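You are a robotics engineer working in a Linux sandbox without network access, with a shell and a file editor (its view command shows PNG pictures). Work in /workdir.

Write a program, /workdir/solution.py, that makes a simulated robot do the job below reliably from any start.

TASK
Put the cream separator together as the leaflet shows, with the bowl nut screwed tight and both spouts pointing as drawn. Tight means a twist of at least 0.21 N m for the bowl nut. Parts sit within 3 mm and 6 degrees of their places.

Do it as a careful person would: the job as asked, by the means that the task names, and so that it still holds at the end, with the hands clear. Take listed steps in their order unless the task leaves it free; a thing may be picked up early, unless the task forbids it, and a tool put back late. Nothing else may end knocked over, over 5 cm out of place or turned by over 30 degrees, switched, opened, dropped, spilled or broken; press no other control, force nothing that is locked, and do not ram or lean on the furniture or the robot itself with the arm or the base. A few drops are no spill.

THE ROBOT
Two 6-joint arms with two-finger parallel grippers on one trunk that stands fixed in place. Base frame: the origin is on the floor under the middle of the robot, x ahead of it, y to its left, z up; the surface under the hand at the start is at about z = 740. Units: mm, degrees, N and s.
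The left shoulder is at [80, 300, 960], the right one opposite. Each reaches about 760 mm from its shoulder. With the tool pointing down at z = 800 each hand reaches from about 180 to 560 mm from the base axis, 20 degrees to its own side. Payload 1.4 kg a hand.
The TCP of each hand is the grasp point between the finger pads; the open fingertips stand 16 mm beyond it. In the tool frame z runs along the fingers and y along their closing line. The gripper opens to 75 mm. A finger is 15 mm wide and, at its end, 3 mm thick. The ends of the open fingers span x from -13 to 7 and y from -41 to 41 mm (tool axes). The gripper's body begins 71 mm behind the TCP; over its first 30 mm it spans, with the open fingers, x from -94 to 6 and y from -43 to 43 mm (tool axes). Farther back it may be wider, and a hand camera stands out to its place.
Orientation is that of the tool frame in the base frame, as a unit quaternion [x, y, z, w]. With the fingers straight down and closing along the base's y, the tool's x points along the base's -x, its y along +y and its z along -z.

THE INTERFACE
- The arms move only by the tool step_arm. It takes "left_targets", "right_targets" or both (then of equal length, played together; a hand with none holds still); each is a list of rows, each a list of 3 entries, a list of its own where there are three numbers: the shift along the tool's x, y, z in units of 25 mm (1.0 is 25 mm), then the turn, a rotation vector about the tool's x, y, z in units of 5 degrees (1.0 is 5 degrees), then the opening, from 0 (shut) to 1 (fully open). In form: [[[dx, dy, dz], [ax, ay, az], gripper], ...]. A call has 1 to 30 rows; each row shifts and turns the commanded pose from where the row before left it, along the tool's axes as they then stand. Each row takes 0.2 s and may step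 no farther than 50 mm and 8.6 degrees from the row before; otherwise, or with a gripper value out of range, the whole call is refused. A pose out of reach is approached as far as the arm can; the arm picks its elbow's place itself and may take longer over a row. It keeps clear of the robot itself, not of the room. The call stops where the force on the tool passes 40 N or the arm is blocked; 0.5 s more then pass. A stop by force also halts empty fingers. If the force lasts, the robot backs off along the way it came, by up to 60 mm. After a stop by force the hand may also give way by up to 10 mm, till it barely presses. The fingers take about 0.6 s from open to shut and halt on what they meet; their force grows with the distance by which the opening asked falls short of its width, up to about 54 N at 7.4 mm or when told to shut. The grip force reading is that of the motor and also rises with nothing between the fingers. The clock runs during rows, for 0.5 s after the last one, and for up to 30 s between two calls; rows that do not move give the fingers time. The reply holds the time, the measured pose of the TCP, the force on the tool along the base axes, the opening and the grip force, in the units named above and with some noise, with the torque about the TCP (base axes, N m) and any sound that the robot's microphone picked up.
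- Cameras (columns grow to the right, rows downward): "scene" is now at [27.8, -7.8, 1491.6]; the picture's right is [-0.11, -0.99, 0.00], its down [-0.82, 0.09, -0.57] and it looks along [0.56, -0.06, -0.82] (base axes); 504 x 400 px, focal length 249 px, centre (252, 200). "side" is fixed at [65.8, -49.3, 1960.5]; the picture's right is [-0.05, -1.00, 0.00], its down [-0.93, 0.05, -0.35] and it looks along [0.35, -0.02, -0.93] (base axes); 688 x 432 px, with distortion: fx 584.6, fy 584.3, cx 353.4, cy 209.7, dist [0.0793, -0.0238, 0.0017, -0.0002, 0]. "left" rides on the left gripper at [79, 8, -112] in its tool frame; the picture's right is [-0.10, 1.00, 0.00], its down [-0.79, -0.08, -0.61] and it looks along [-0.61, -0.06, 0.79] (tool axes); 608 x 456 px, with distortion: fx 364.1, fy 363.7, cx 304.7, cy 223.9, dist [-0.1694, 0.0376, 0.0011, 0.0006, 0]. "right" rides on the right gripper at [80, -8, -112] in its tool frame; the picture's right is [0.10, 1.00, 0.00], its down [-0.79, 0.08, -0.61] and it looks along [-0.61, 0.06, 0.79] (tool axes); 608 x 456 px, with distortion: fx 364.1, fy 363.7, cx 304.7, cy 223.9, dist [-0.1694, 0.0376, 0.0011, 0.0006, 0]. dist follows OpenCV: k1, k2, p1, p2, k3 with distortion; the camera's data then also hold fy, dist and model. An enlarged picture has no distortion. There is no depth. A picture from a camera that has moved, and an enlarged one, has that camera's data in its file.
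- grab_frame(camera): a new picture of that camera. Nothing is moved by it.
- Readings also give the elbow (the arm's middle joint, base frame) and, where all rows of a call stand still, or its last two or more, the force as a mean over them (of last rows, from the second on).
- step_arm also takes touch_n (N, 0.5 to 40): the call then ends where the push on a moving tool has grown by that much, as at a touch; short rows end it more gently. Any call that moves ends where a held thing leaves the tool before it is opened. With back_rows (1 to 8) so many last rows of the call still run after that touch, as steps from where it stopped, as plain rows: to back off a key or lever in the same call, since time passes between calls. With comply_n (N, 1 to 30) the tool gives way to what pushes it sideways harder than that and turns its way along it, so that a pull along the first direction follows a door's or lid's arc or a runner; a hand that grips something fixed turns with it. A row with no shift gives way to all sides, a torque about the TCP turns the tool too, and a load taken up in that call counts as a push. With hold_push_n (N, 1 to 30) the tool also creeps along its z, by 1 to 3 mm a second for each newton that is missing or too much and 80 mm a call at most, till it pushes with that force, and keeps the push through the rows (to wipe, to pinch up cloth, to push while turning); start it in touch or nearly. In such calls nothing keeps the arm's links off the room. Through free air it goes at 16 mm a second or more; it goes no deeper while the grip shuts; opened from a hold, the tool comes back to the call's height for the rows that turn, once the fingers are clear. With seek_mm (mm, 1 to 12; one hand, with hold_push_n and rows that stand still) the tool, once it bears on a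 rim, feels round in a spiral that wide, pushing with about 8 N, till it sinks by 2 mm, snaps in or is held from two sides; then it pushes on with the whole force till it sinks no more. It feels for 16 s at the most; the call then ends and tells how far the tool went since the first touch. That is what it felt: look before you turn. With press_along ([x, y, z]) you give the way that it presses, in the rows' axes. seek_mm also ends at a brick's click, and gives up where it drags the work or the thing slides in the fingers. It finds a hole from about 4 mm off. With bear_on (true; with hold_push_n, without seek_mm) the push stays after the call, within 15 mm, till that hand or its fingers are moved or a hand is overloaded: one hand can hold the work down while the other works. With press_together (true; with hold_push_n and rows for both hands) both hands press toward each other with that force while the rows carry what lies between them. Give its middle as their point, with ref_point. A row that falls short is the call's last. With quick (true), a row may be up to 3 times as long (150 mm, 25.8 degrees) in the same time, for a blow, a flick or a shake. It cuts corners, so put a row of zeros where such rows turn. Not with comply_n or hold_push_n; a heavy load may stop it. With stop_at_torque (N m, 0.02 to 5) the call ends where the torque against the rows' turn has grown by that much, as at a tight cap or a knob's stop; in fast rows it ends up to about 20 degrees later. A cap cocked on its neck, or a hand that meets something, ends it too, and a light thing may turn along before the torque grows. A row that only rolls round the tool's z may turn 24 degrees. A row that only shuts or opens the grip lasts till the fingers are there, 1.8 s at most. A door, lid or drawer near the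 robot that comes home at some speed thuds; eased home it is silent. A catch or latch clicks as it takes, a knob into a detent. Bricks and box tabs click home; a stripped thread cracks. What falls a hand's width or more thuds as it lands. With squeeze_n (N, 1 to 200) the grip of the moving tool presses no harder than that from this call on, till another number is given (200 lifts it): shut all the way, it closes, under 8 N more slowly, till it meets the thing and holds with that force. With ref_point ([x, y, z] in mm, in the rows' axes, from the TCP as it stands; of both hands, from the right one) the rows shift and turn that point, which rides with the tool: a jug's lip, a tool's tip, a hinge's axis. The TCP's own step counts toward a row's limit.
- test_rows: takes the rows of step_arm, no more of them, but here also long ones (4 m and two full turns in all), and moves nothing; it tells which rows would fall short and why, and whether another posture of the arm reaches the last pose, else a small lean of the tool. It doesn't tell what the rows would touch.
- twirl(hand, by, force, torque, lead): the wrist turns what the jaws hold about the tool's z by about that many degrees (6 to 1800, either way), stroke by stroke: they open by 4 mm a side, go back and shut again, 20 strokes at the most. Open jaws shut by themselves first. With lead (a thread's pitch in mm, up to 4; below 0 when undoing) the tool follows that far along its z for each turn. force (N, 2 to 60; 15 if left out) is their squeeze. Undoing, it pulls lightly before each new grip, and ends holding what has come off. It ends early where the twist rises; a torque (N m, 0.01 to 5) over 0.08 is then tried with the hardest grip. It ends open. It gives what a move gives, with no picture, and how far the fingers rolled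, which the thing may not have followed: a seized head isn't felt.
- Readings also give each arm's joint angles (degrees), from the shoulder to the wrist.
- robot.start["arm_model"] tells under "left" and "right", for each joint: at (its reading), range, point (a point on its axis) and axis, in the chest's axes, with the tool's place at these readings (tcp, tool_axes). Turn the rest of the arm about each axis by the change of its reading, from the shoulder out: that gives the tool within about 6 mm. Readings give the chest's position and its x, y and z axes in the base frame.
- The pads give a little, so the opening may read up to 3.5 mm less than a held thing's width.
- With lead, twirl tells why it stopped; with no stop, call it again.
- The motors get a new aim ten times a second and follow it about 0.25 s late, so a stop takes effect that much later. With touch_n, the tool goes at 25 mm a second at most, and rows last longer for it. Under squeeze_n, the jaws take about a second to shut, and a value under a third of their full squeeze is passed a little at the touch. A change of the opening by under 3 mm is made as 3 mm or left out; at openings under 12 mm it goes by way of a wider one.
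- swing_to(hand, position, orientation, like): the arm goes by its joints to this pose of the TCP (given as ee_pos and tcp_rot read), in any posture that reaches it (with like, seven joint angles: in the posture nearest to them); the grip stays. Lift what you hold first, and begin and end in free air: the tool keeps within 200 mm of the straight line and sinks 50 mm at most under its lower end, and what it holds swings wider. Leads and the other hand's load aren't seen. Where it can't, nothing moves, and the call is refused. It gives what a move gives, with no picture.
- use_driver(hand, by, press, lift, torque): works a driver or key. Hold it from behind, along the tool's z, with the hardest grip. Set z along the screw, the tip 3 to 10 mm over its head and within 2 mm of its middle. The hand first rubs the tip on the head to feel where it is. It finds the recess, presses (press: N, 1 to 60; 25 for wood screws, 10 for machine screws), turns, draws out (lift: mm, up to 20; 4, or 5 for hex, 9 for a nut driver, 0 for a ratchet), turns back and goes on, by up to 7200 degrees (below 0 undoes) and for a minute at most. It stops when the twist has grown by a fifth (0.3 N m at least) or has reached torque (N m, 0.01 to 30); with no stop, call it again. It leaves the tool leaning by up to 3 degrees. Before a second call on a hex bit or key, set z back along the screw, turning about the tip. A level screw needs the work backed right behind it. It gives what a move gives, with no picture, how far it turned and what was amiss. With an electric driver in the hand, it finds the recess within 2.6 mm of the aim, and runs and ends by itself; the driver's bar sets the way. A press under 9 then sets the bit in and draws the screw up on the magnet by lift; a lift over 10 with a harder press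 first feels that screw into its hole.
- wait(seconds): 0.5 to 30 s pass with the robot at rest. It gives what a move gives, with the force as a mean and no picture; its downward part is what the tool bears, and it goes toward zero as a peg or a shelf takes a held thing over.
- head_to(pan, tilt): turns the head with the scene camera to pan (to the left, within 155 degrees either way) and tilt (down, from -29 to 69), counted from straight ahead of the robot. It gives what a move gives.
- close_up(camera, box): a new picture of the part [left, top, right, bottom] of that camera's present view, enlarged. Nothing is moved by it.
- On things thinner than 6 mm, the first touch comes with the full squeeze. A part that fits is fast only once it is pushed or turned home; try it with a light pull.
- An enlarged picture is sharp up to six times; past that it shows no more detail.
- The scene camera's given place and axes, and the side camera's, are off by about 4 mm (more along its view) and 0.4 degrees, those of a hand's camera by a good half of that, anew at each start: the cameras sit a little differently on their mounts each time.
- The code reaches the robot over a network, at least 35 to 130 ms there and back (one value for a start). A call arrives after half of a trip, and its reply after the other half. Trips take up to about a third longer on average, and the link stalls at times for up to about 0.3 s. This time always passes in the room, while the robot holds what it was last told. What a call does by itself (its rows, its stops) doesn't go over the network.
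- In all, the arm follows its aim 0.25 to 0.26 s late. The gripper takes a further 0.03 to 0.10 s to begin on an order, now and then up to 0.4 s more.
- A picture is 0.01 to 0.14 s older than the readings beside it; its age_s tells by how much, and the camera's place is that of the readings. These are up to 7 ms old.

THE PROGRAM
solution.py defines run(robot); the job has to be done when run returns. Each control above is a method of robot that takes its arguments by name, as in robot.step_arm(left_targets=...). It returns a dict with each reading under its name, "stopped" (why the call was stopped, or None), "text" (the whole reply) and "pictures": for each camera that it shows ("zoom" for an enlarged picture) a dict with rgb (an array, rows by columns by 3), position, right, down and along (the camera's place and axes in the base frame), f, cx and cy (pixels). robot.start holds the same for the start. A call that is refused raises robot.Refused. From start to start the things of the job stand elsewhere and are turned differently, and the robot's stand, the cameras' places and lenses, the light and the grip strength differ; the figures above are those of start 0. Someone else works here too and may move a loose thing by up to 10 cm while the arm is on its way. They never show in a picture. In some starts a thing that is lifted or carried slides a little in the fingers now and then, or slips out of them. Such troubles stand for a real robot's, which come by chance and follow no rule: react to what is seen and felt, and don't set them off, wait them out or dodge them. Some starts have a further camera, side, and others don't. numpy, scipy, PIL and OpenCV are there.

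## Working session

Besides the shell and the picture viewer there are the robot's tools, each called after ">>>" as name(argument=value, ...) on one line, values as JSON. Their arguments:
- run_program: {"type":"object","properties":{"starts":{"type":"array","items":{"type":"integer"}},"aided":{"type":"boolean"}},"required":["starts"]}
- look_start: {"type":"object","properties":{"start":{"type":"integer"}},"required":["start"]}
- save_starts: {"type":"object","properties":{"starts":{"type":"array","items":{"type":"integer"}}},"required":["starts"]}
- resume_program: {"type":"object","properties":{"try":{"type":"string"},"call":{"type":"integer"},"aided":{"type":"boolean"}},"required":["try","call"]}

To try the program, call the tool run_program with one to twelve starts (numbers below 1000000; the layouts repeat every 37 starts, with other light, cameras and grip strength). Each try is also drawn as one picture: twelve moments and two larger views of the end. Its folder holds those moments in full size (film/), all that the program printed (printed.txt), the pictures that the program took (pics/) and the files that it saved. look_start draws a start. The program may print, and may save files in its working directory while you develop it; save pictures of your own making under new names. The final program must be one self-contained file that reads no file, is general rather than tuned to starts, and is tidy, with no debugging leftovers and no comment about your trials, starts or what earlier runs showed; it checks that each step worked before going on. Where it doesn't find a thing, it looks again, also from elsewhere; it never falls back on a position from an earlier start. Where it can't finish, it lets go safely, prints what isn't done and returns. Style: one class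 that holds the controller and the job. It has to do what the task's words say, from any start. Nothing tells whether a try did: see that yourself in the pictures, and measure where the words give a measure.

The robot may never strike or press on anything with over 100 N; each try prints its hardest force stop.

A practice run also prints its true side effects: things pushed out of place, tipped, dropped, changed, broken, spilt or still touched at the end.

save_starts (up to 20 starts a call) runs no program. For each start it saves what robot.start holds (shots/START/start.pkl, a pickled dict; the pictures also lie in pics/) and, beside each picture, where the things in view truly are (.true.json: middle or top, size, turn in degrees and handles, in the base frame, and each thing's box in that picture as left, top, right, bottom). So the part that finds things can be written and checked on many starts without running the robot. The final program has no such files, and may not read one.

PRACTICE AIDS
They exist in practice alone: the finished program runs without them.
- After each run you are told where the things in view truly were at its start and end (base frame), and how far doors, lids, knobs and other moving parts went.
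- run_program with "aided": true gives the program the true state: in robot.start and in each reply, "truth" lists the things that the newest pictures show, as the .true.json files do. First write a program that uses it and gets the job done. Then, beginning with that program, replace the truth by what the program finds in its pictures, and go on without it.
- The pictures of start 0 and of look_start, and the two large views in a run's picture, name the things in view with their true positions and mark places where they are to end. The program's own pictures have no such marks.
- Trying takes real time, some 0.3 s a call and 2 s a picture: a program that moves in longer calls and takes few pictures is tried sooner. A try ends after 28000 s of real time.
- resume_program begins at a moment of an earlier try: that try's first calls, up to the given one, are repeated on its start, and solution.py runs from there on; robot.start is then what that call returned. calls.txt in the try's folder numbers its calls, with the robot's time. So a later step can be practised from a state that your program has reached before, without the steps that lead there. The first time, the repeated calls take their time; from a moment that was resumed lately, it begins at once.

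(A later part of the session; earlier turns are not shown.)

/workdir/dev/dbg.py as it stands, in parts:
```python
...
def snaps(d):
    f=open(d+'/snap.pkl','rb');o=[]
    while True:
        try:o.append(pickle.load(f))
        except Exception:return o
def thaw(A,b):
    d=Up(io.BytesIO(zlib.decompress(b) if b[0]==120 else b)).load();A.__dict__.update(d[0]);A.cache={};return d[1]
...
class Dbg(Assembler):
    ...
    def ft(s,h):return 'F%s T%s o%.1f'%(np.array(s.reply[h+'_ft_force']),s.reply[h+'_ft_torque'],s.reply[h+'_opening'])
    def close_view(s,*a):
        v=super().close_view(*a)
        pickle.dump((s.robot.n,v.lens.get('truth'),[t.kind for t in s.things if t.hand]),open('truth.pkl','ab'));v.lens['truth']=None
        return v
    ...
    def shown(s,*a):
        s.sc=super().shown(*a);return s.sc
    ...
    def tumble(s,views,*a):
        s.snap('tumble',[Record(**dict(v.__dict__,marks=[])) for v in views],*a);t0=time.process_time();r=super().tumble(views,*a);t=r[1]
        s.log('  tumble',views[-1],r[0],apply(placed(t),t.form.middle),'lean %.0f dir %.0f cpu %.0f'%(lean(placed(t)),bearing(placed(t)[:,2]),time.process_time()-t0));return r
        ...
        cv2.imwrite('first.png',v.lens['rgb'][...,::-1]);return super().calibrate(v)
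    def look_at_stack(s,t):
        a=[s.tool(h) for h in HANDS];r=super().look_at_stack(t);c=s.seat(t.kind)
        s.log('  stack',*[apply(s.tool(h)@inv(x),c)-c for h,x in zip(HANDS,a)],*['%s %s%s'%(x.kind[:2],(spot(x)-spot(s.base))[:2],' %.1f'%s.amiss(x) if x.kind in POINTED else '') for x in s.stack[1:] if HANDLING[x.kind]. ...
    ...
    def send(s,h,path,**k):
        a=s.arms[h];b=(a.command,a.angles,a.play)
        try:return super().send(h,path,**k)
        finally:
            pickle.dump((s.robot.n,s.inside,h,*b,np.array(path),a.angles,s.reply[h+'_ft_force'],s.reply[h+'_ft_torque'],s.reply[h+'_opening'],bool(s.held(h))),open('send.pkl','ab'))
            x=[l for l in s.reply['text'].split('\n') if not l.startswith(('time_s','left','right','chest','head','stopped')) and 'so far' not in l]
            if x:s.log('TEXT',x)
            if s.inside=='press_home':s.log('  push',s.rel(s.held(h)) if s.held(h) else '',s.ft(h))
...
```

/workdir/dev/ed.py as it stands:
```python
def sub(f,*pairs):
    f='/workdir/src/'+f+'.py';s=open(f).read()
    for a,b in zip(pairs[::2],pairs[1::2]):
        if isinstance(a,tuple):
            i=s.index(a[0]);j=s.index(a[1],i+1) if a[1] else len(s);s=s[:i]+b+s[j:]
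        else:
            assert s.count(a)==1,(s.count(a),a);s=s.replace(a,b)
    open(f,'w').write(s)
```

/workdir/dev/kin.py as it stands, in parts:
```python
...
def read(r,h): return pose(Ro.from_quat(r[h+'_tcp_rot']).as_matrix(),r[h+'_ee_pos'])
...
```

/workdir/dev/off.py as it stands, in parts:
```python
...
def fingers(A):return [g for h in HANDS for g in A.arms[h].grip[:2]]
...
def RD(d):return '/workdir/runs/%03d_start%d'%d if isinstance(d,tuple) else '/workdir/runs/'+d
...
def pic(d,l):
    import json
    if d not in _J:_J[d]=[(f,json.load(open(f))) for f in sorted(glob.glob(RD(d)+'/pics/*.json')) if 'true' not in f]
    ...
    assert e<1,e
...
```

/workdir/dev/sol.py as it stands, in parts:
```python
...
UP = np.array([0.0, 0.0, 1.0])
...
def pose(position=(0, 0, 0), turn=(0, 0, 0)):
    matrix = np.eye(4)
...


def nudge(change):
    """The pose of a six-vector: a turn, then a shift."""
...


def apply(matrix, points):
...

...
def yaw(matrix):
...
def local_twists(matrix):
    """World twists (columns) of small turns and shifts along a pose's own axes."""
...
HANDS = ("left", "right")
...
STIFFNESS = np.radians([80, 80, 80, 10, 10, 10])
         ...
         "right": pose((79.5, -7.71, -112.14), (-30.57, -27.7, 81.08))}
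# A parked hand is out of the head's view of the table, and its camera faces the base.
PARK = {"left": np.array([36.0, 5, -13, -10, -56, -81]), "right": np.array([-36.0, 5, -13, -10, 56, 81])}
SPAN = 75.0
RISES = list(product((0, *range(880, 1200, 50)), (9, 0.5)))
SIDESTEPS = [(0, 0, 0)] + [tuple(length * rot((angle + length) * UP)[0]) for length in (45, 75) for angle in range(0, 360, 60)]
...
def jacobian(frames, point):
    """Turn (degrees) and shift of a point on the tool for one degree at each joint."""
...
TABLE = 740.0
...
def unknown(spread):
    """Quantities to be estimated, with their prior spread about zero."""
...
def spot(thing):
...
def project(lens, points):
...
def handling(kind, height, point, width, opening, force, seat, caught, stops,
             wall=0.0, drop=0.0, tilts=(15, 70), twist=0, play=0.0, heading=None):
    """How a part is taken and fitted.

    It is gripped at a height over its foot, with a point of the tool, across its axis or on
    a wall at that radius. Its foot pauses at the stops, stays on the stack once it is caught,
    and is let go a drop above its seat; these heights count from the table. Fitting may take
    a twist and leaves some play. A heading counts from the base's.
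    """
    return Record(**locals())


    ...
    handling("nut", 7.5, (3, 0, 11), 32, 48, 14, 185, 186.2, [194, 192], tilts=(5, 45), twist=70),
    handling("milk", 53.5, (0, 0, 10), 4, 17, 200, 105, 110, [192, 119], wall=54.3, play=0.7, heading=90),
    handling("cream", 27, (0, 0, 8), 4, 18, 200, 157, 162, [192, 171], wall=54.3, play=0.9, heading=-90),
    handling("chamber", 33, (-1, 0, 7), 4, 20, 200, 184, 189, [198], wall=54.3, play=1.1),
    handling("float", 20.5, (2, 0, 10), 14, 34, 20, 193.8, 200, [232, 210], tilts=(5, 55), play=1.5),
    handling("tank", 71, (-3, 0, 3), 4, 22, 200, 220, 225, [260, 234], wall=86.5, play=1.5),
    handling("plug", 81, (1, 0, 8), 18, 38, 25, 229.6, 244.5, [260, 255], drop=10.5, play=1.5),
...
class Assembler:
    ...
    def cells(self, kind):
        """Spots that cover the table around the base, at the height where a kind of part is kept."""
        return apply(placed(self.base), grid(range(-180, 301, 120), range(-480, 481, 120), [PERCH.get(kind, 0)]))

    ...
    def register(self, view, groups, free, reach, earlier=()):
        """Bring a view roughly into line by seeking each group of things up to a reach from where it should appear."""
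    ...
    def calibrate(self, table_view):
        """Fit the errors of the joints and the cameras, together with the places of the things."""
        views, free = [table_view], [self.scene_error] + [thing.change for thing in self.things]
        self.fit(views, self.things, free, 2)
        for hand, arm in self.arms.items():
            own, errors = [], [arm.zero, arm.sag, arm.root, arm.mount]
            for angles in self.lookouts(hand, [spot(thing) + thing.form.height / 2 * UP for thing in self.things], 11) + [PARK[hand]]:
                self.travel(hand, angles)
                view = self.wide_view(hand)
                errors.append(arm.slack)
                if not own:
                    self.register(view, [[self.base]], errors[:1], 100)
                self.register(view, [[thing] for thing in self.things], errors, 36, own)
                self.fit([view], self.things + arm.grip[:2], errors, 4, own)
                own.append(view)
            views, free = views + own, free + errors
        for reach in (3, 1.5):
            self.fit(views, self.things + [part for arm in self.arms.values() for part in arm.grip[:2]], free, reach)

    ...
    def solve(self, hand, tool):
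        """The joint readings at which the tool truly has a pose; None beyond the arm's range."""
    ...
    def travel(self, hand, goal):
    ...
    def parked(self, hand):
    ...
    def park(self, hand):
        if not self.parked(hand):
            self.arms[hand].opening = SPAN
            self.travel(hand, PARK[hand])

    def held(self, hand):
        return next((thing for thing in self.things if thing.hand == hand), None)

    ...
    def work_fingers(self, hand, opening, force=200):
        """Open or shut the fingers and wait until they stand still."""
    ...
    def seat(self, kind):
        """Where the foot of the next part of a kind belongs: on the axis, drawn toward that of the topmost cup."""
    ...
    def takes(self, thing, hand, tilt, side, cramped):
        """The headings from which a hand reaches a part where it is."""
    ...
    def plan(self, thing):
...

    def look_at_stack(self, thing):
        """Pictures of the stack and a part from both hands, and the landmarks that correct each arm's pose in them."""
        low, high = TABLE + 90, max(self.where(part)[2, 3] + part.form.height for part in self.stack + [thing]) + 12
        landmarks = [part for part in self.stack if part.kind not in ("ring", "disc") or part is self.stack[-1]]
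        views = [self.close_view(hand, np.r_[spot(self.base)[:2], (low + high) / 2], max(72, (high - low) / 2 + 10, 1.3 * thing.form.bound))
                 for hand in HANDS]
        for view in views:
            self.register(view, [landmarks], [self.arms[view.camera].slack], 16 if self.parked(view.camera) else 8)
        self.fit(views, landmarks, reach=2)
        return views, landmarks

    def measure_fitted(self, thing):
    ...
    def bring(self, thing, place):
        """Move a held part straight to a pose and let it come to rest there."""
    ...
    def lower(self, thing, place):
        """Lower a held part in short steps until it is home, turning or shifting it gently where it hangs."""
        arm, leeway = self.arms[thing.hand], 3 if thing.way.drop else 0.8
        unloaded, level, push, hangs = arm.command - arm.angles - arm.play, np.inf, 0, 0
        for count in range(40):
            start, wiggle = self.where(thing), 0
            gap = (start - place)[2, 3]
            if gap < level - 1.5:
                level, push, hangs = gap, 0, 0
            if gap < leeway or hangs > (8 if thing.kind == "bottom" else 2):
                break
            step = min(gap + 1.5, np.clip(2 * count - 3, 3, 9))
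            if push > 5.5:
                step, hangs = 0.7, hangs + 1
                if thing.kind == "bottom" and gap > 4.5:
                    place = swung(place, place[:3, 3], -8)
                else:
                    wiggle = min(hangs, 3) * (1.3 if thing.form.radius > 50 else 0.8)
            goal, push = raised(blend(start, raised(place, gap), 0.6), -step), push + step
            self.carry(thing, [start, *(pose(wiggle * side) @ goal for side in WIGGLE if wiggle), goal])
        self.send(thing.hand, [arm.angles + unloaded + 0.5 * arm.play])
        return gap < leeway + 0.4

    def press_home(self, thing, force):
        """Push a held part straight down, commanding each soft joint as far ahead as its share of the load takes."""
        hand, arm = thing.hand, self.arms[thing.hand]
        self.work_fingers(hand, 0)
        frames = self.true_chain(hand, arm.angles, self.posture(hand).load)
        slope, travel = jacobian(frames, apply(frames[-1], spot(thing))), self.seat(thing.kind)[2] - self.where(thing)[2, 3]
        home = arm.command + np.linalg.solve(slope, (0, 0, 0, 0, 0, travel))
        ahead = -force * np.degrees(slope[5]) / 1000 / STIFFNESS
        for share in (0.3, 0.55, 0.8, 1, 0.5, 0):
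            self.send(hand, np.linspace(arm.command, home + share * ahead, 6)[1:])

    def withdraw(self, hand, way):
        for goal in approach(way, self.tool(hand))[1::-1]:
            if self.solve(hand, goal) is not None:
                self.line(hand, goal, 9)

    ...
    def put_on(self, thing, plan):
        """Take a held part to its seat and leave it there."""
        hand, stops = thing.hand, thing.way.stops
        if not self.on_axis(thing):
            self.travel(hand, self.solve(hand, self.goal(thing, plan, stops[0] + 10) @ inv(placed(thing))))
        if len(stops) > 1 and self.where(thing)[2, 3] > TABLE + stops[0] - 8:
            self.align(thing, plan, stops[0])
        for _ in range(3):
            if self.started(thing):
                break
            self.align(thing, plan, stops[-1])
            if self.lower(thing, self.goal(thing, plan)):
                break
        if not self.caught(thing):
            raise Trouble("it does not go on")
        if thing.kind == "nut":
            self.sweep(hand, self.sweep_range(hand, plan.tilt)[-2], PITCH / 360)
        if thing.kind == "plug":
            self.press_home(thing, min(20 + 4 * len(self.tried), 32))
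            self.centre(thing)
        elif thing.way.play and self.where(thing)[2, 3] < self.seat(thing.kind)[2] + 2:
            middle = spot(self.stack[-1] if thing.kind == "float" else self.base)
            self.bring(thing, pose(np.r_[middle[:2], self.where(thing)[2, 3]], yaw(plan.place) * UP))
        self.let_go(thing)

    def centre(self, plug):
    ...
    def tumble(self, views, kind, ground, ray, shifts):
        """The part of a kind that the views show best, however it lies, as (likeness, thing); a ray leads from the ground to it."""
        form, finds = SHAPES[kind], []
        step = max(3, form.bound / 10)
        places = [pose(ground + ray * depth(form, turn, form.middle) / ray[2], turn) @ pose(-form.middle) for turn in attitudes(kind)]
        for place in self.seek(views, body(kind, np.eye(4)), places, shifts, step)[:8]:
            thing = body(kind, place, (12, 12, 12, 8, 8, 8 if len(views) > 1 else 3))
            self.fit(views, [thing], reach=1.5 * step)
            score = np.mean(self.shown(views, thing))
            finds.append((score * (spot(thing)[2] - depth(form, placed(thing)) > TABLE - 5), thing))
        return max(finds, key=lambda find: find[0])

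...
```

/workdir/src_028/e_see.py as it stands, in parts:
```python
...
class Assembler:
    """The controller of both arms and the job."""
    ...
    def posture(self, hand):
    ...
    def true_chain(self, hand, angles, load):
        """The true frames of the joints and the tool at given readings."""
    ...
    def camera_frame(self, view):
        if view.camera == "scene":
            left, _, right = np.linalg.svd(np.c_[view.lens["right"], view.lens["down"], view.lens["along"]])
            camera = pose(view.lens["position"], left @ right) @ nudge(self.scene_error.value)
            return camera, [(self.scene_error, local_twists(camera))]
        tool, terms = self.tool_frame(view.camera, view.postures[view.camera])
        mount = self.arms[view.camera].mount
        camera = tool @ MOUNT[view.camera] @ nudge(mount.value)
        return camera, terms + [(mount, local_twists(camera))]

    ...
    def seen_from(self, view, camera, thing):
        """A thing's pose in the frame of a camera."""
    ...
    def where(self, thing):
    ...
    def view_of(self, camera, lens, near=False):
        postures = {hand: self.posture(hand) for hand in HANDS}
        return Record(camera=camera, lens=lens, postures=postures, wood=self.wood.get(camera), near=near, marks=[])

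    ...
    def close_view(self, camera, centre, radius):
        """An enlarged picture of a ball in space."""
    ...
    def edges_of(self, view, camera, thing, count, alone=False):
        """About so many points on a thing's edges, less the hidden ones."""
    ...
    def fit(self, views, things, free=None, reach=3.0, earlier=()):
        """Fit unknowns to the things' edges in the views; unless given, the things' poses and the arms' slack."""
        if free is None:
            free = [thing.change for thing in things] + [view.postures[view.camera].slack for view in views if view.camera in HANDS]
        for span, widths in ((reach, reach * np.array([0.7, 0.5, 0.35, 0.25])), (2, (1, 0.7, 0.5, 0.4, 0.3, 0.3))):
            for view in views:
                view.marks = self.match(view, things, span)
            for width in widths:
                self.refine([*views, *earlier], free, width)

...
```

View /workdir/v/a.png

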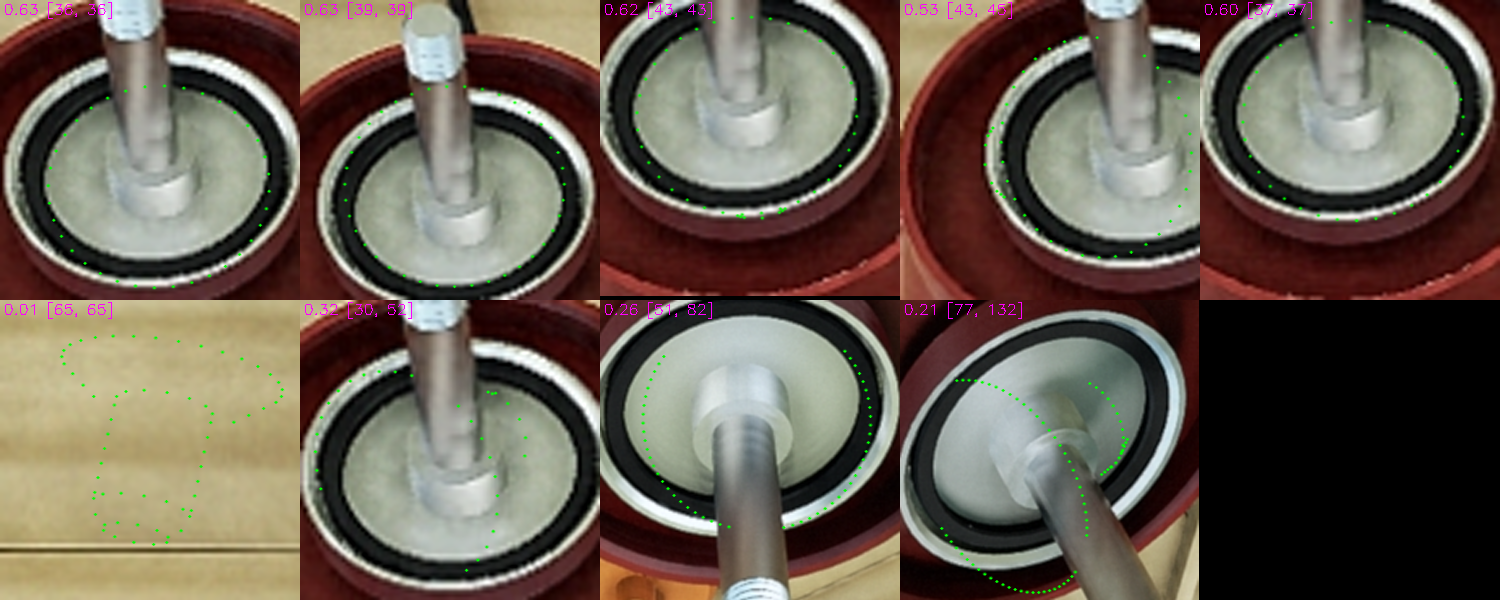

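```bash
cd /workdir/dev; python - <<'E'
from ed import sub
sub('a_geo','[36.0, 5, -13, -10, -56, -81]','[31.0, 4, -10, -16, -42, -75]','[-36.0, 5, -13, -10, 56, 81]','[-31.0, 4, -10, -16, 42, 75]')
sub('f_find','range(-480, 481, 120)','range(-540, 541, 120)')
sub('e_see','''            camera = pose(view.lens["position"], left @ right) @ nudge(self.scene_error.value)
            return camera, [(self.scene_error, local_twists(camera))]
''','''            camera = pose(view.lens["position"], left @ right) @ nudge(self.scene_error.value + view.slack.value)
            return camera, [(self.scene_error, local_twists(camera)), (view.slack, local_twists(camera))]
''','''        return Record(camera=camera, lens=lens, postures=postures, wood''','''        slack = postures[camera].slack if camera in HANDS else unknown([0.07, 0.07, 0, 0, 0, 0])
        return Record(camera=camera, lens=lens, postures=postures, slack=slack, wood''',
'''[view.postures[view.camera].slack for view in views if view.camera in HANDS]''','''[view.slack for view in views]''',
"the things' poses and the arms' slack","the things' poses and the views' slack")
s=open('../src/e_see.py').read()+'''
    def novelty(self, view, thing):
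        """The share of a thing's edges in a view that no known thing accounts for."""
        camera = self.camera_frame(view)[0]
        marks = [self.edges_of(view, camera, other, 2000) for other in [thing] + self.things]
        own, *known = [project(view.lens, apply(self.seen_from(view, camera, mark.thing), mark.points)) if mark else np.zeros((1, 2))
                       for mark in marks]
        return np.mean(norm(own[:, None] - np.vstack(known), axis=2).min(1) > 3 + marks[0].scale / 2) if marks[0] else 0
'''
open('../src/e_see.py','w').write(s)
sub('g_move','''            self.arms[hand].opening = SPAN
            self.travel(hand, PARK[hand])
''','''            self.travel(hand, PARK[hand])
        if self.arms[hand].opening > NARROW:
            self.work_fingers(hand, NARROW)
''')
sub('a_geo','''# A parked hand is out of the head's view of the table, and its camera faces the base.
''','''# A parked hand is out of the head's view of the table, and its camera sees the base past the narrowed fingers.
''','SPAN = 75.0\n','SPAN, NARROW = 75.0, 14.0\n')
sub('f_find','''            own, errors = [], [arm.zero''','''            arm.opening = SPAN
            own, errors = [], [arm.zero''')
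sub('d_parts','play=0.0, heading=None','play=0.0, weight=0.0, heading=None','play=0.7, heading','play=0.7, weight=0.6, heading','play=0.9, heading','play=0.9, weight=0.4, heading','play=1.1)','play=1.3, weight=0.4)','wall=86.5, play=1.5','wall=86.5, play=1.5, weight=2.0')
sub('j_job',('    def look_at_stack(','        self.fit(views, landmarks, reach=2)'),'''    def look_at_stack(self, thing):
        """Pictures of the stack and a part, and the landmarks that correct each camera's pose in them."""
        low, high = TABLE + 90, max(self.where(part)[2, 3] + part.form.height for part in self.stack + [thing]) + 12
        middle, radius = np.r_[spot(self.base)[:2], (low + high) / 2], max(72, (high - low) / 2 + 10, 1.3 * thing.form.bound)
        landmarks = [part for part in self.stack if part.kind not in ("ring", "disc") or part is self.stack[-1]]
        views = [self.close_view(hand, middle, radius) for hand in HANDS]
        for view in views:
            self.register(view, [landmarks], [view.slack], 16 if self.parked(view.camera) else 8)
        if thing.way.play:
            views.append(self.close_view("scene", middle - 35 * UP, radius + 35))
''',('    def press_home(','    def withdraw'),'''    def bear_down(self, thing, force, travel=0.0):
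        """Push a held part straight down, commanding each soft joint as much farther as its share of the force takes."""
        hand, arm = thing.hand, self.arms[thing.hand]
        frames = self.true_chain(hand, arm.angles, self.posture(hand).load)
        slope = jacobian(frames, apply(frames[-1], spot(thing)))
        ahead = np.linalg.solve(slope, (0, 0, 0, 0, 0, -travel)) - force * np.degrees(slope[5]) / 1000 / STIFFNESS
        self.send(hand, np.linspace(arm.command, arm.command + ahead, 6)[1:])

    def press_home(self, plug, force):
        self.work_fingers(plug.hand, 0)
        self.bear_down(plug, 0.3 * force, self.where(plug)[2, 3] - self.seat("plug")[2])
        for share in (0.25, 0.25, 0.2, -0.5, -0.5):
            self.bear_down(plug, share * force)

''','''            self.bring(thing, pose(np.r_[middle[:2], self.where(thing)[2, 3]], yaw(plan.place) * UP))
''','''            self.bring(thing, pose(np.r_[middle[:2], self.where(thing)[2, 3]], yaw(plan.place) * UP))
            self.bear_down(thing, thing.way.weight)
''','self.seat(thing.kind)[2] + 2:','self.seat(thing.kind)[2] + 3:',
'3 if thing.way.drop else 0.8','3 if thing.way.drop else 0.8 + 0.8 * thing.way.weight',
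'''            score = np.mean(self.shown(views, thing))
''','''            score = np.mean(self.shown(views, thing) * np.minimum(1, [self.novelty(view, thing) / 0.65 for view in views]))
''')
E
sed -i 's/    def close_view(s,\*a):/    def camera_frame(s,v):\n        if not hasattr(v,"slack"):v.slack=unknown([0]*6) if v.camera=="scene" else v.postures[v.camera].slack\n        return super().camera_frame(v)\n    def close_view(s,*a):/' dbg.py
python - <<'E'
from off import *
d=(29,39)
for m,tag,b in snaps(RD(d)):
    if tag=='tumble' and m<150:
        A=Dbg.__new__(Dbg);V,*a=thaw(A,b)
        for v in V:
            if v.camera=='scene':v.lens['rgb']=cv2.imread(RD(d)+'/table142.png')[...,::-1].copy()
            else:pic(d,v.lens)
        t0=time.time();s,t=Assembler.tumble(A,V,*a);print(round(s,2),[round(A.novelty(v,t),2) for v in V],time.time()-t0)
E
sed -n 1,40p r4.py
```

```text
0.05 [np.float64(0.06)] 3.6874423027038574
0.19 [np.float64(0.27)] 3.627215623855591
0.08 [np.float64(0.09)] 3.579319715499878
0.2 [np.float64(0.29)] 3.6554486751556396
0.21 [np.float64(0.28)] 4.080692768096924
0.01 [np.float64(1.0)] 3.8928332328796387
0.2 [np.float64(0.24), np.float64(0.51), np.float64(0.4)] 5.424650192260742
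class Done(Exception):pass
class Sab(Dbg):
    def put_on(s,t,plan):
        h=t.hand
        if not s.dropped:
            s.dropped=True;T=s.tool(h);rng=s.rng
            for i in range(200):
                g=T.copy();g[:3,3]+=unit((spot(s.base)-T[:3,3])*(1,1,0))*rng.uniform(0,60)+np.r_[rng.normal(0,25,2),0];g[2,3]=max(g[2,3],TABLE+t.form.height+rng.uniform(45,85))
                g=g@pose(turn=(rng.uniform(-20,20),rng.choice([-1,1])*rng.uniform(*TILT),0));q=s.solve(h,g)
                if q is not None and room(q)>2 and s.clearance(h,[q],75,t)>15:break
            s.travel(h,q);s.log('SABOTAGE',t,s.where(t),lean(s.where(t)));s.forget(t);s.work_fingers(h,t.way.opening);s.snap('dropped',t.kind);raise Trouble('dropped')
        if FULL:return super().put_on(t,plan)
        s.travel(h,s.solve(h,s.goal(t,plan,t.way.stops[0]+10)@inv(placed(t))));s.align(t,plan,t.way.stops[0]);s.log('RECOVERED',t)
        p=Record(place=pose(s.home[:3,3],yaw(s.where(t))*UP),fitting=False)
        try:s.revise(t,p);s.set_aside(t,p)
        except Trouble:s.forget(t);s.work_fingers(h,70)
        raise Done()
def run(robot):
    A=Sab(robot,RES[1] if RES else 0);kinds=list(KINDS)
    if RES:
        A.__dict__.update(resume(robot,*RES).__dict__)
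    else:A.survey();A.rng=np.random.default_rng(int(spot(A.base)[0]*100))
    for i,k in enumerate(kinds):
        A.robot.limit=A.robot.n+(LIM if 'LIM' in globals() else 260)
        try:
            if not(RES and i==0):
                A.dropped=FULL and k=='disc' and i not in(3,6);A.tried=[];A.home=placed(A.next_part(k))
            A.install(k)
        except Done:pass
        except Exception:
            A.log('FAILED',k,traceback.format_exc()[-600:])
            if FULL:break
            A.robot.limit=1e9
            for h in HANDS:
                if A.held(h):A.forget(A.held(h));A.work_fingers(h,70)
    A.robot.limit=1e9;A.clear_hands();A.snap('end')
```

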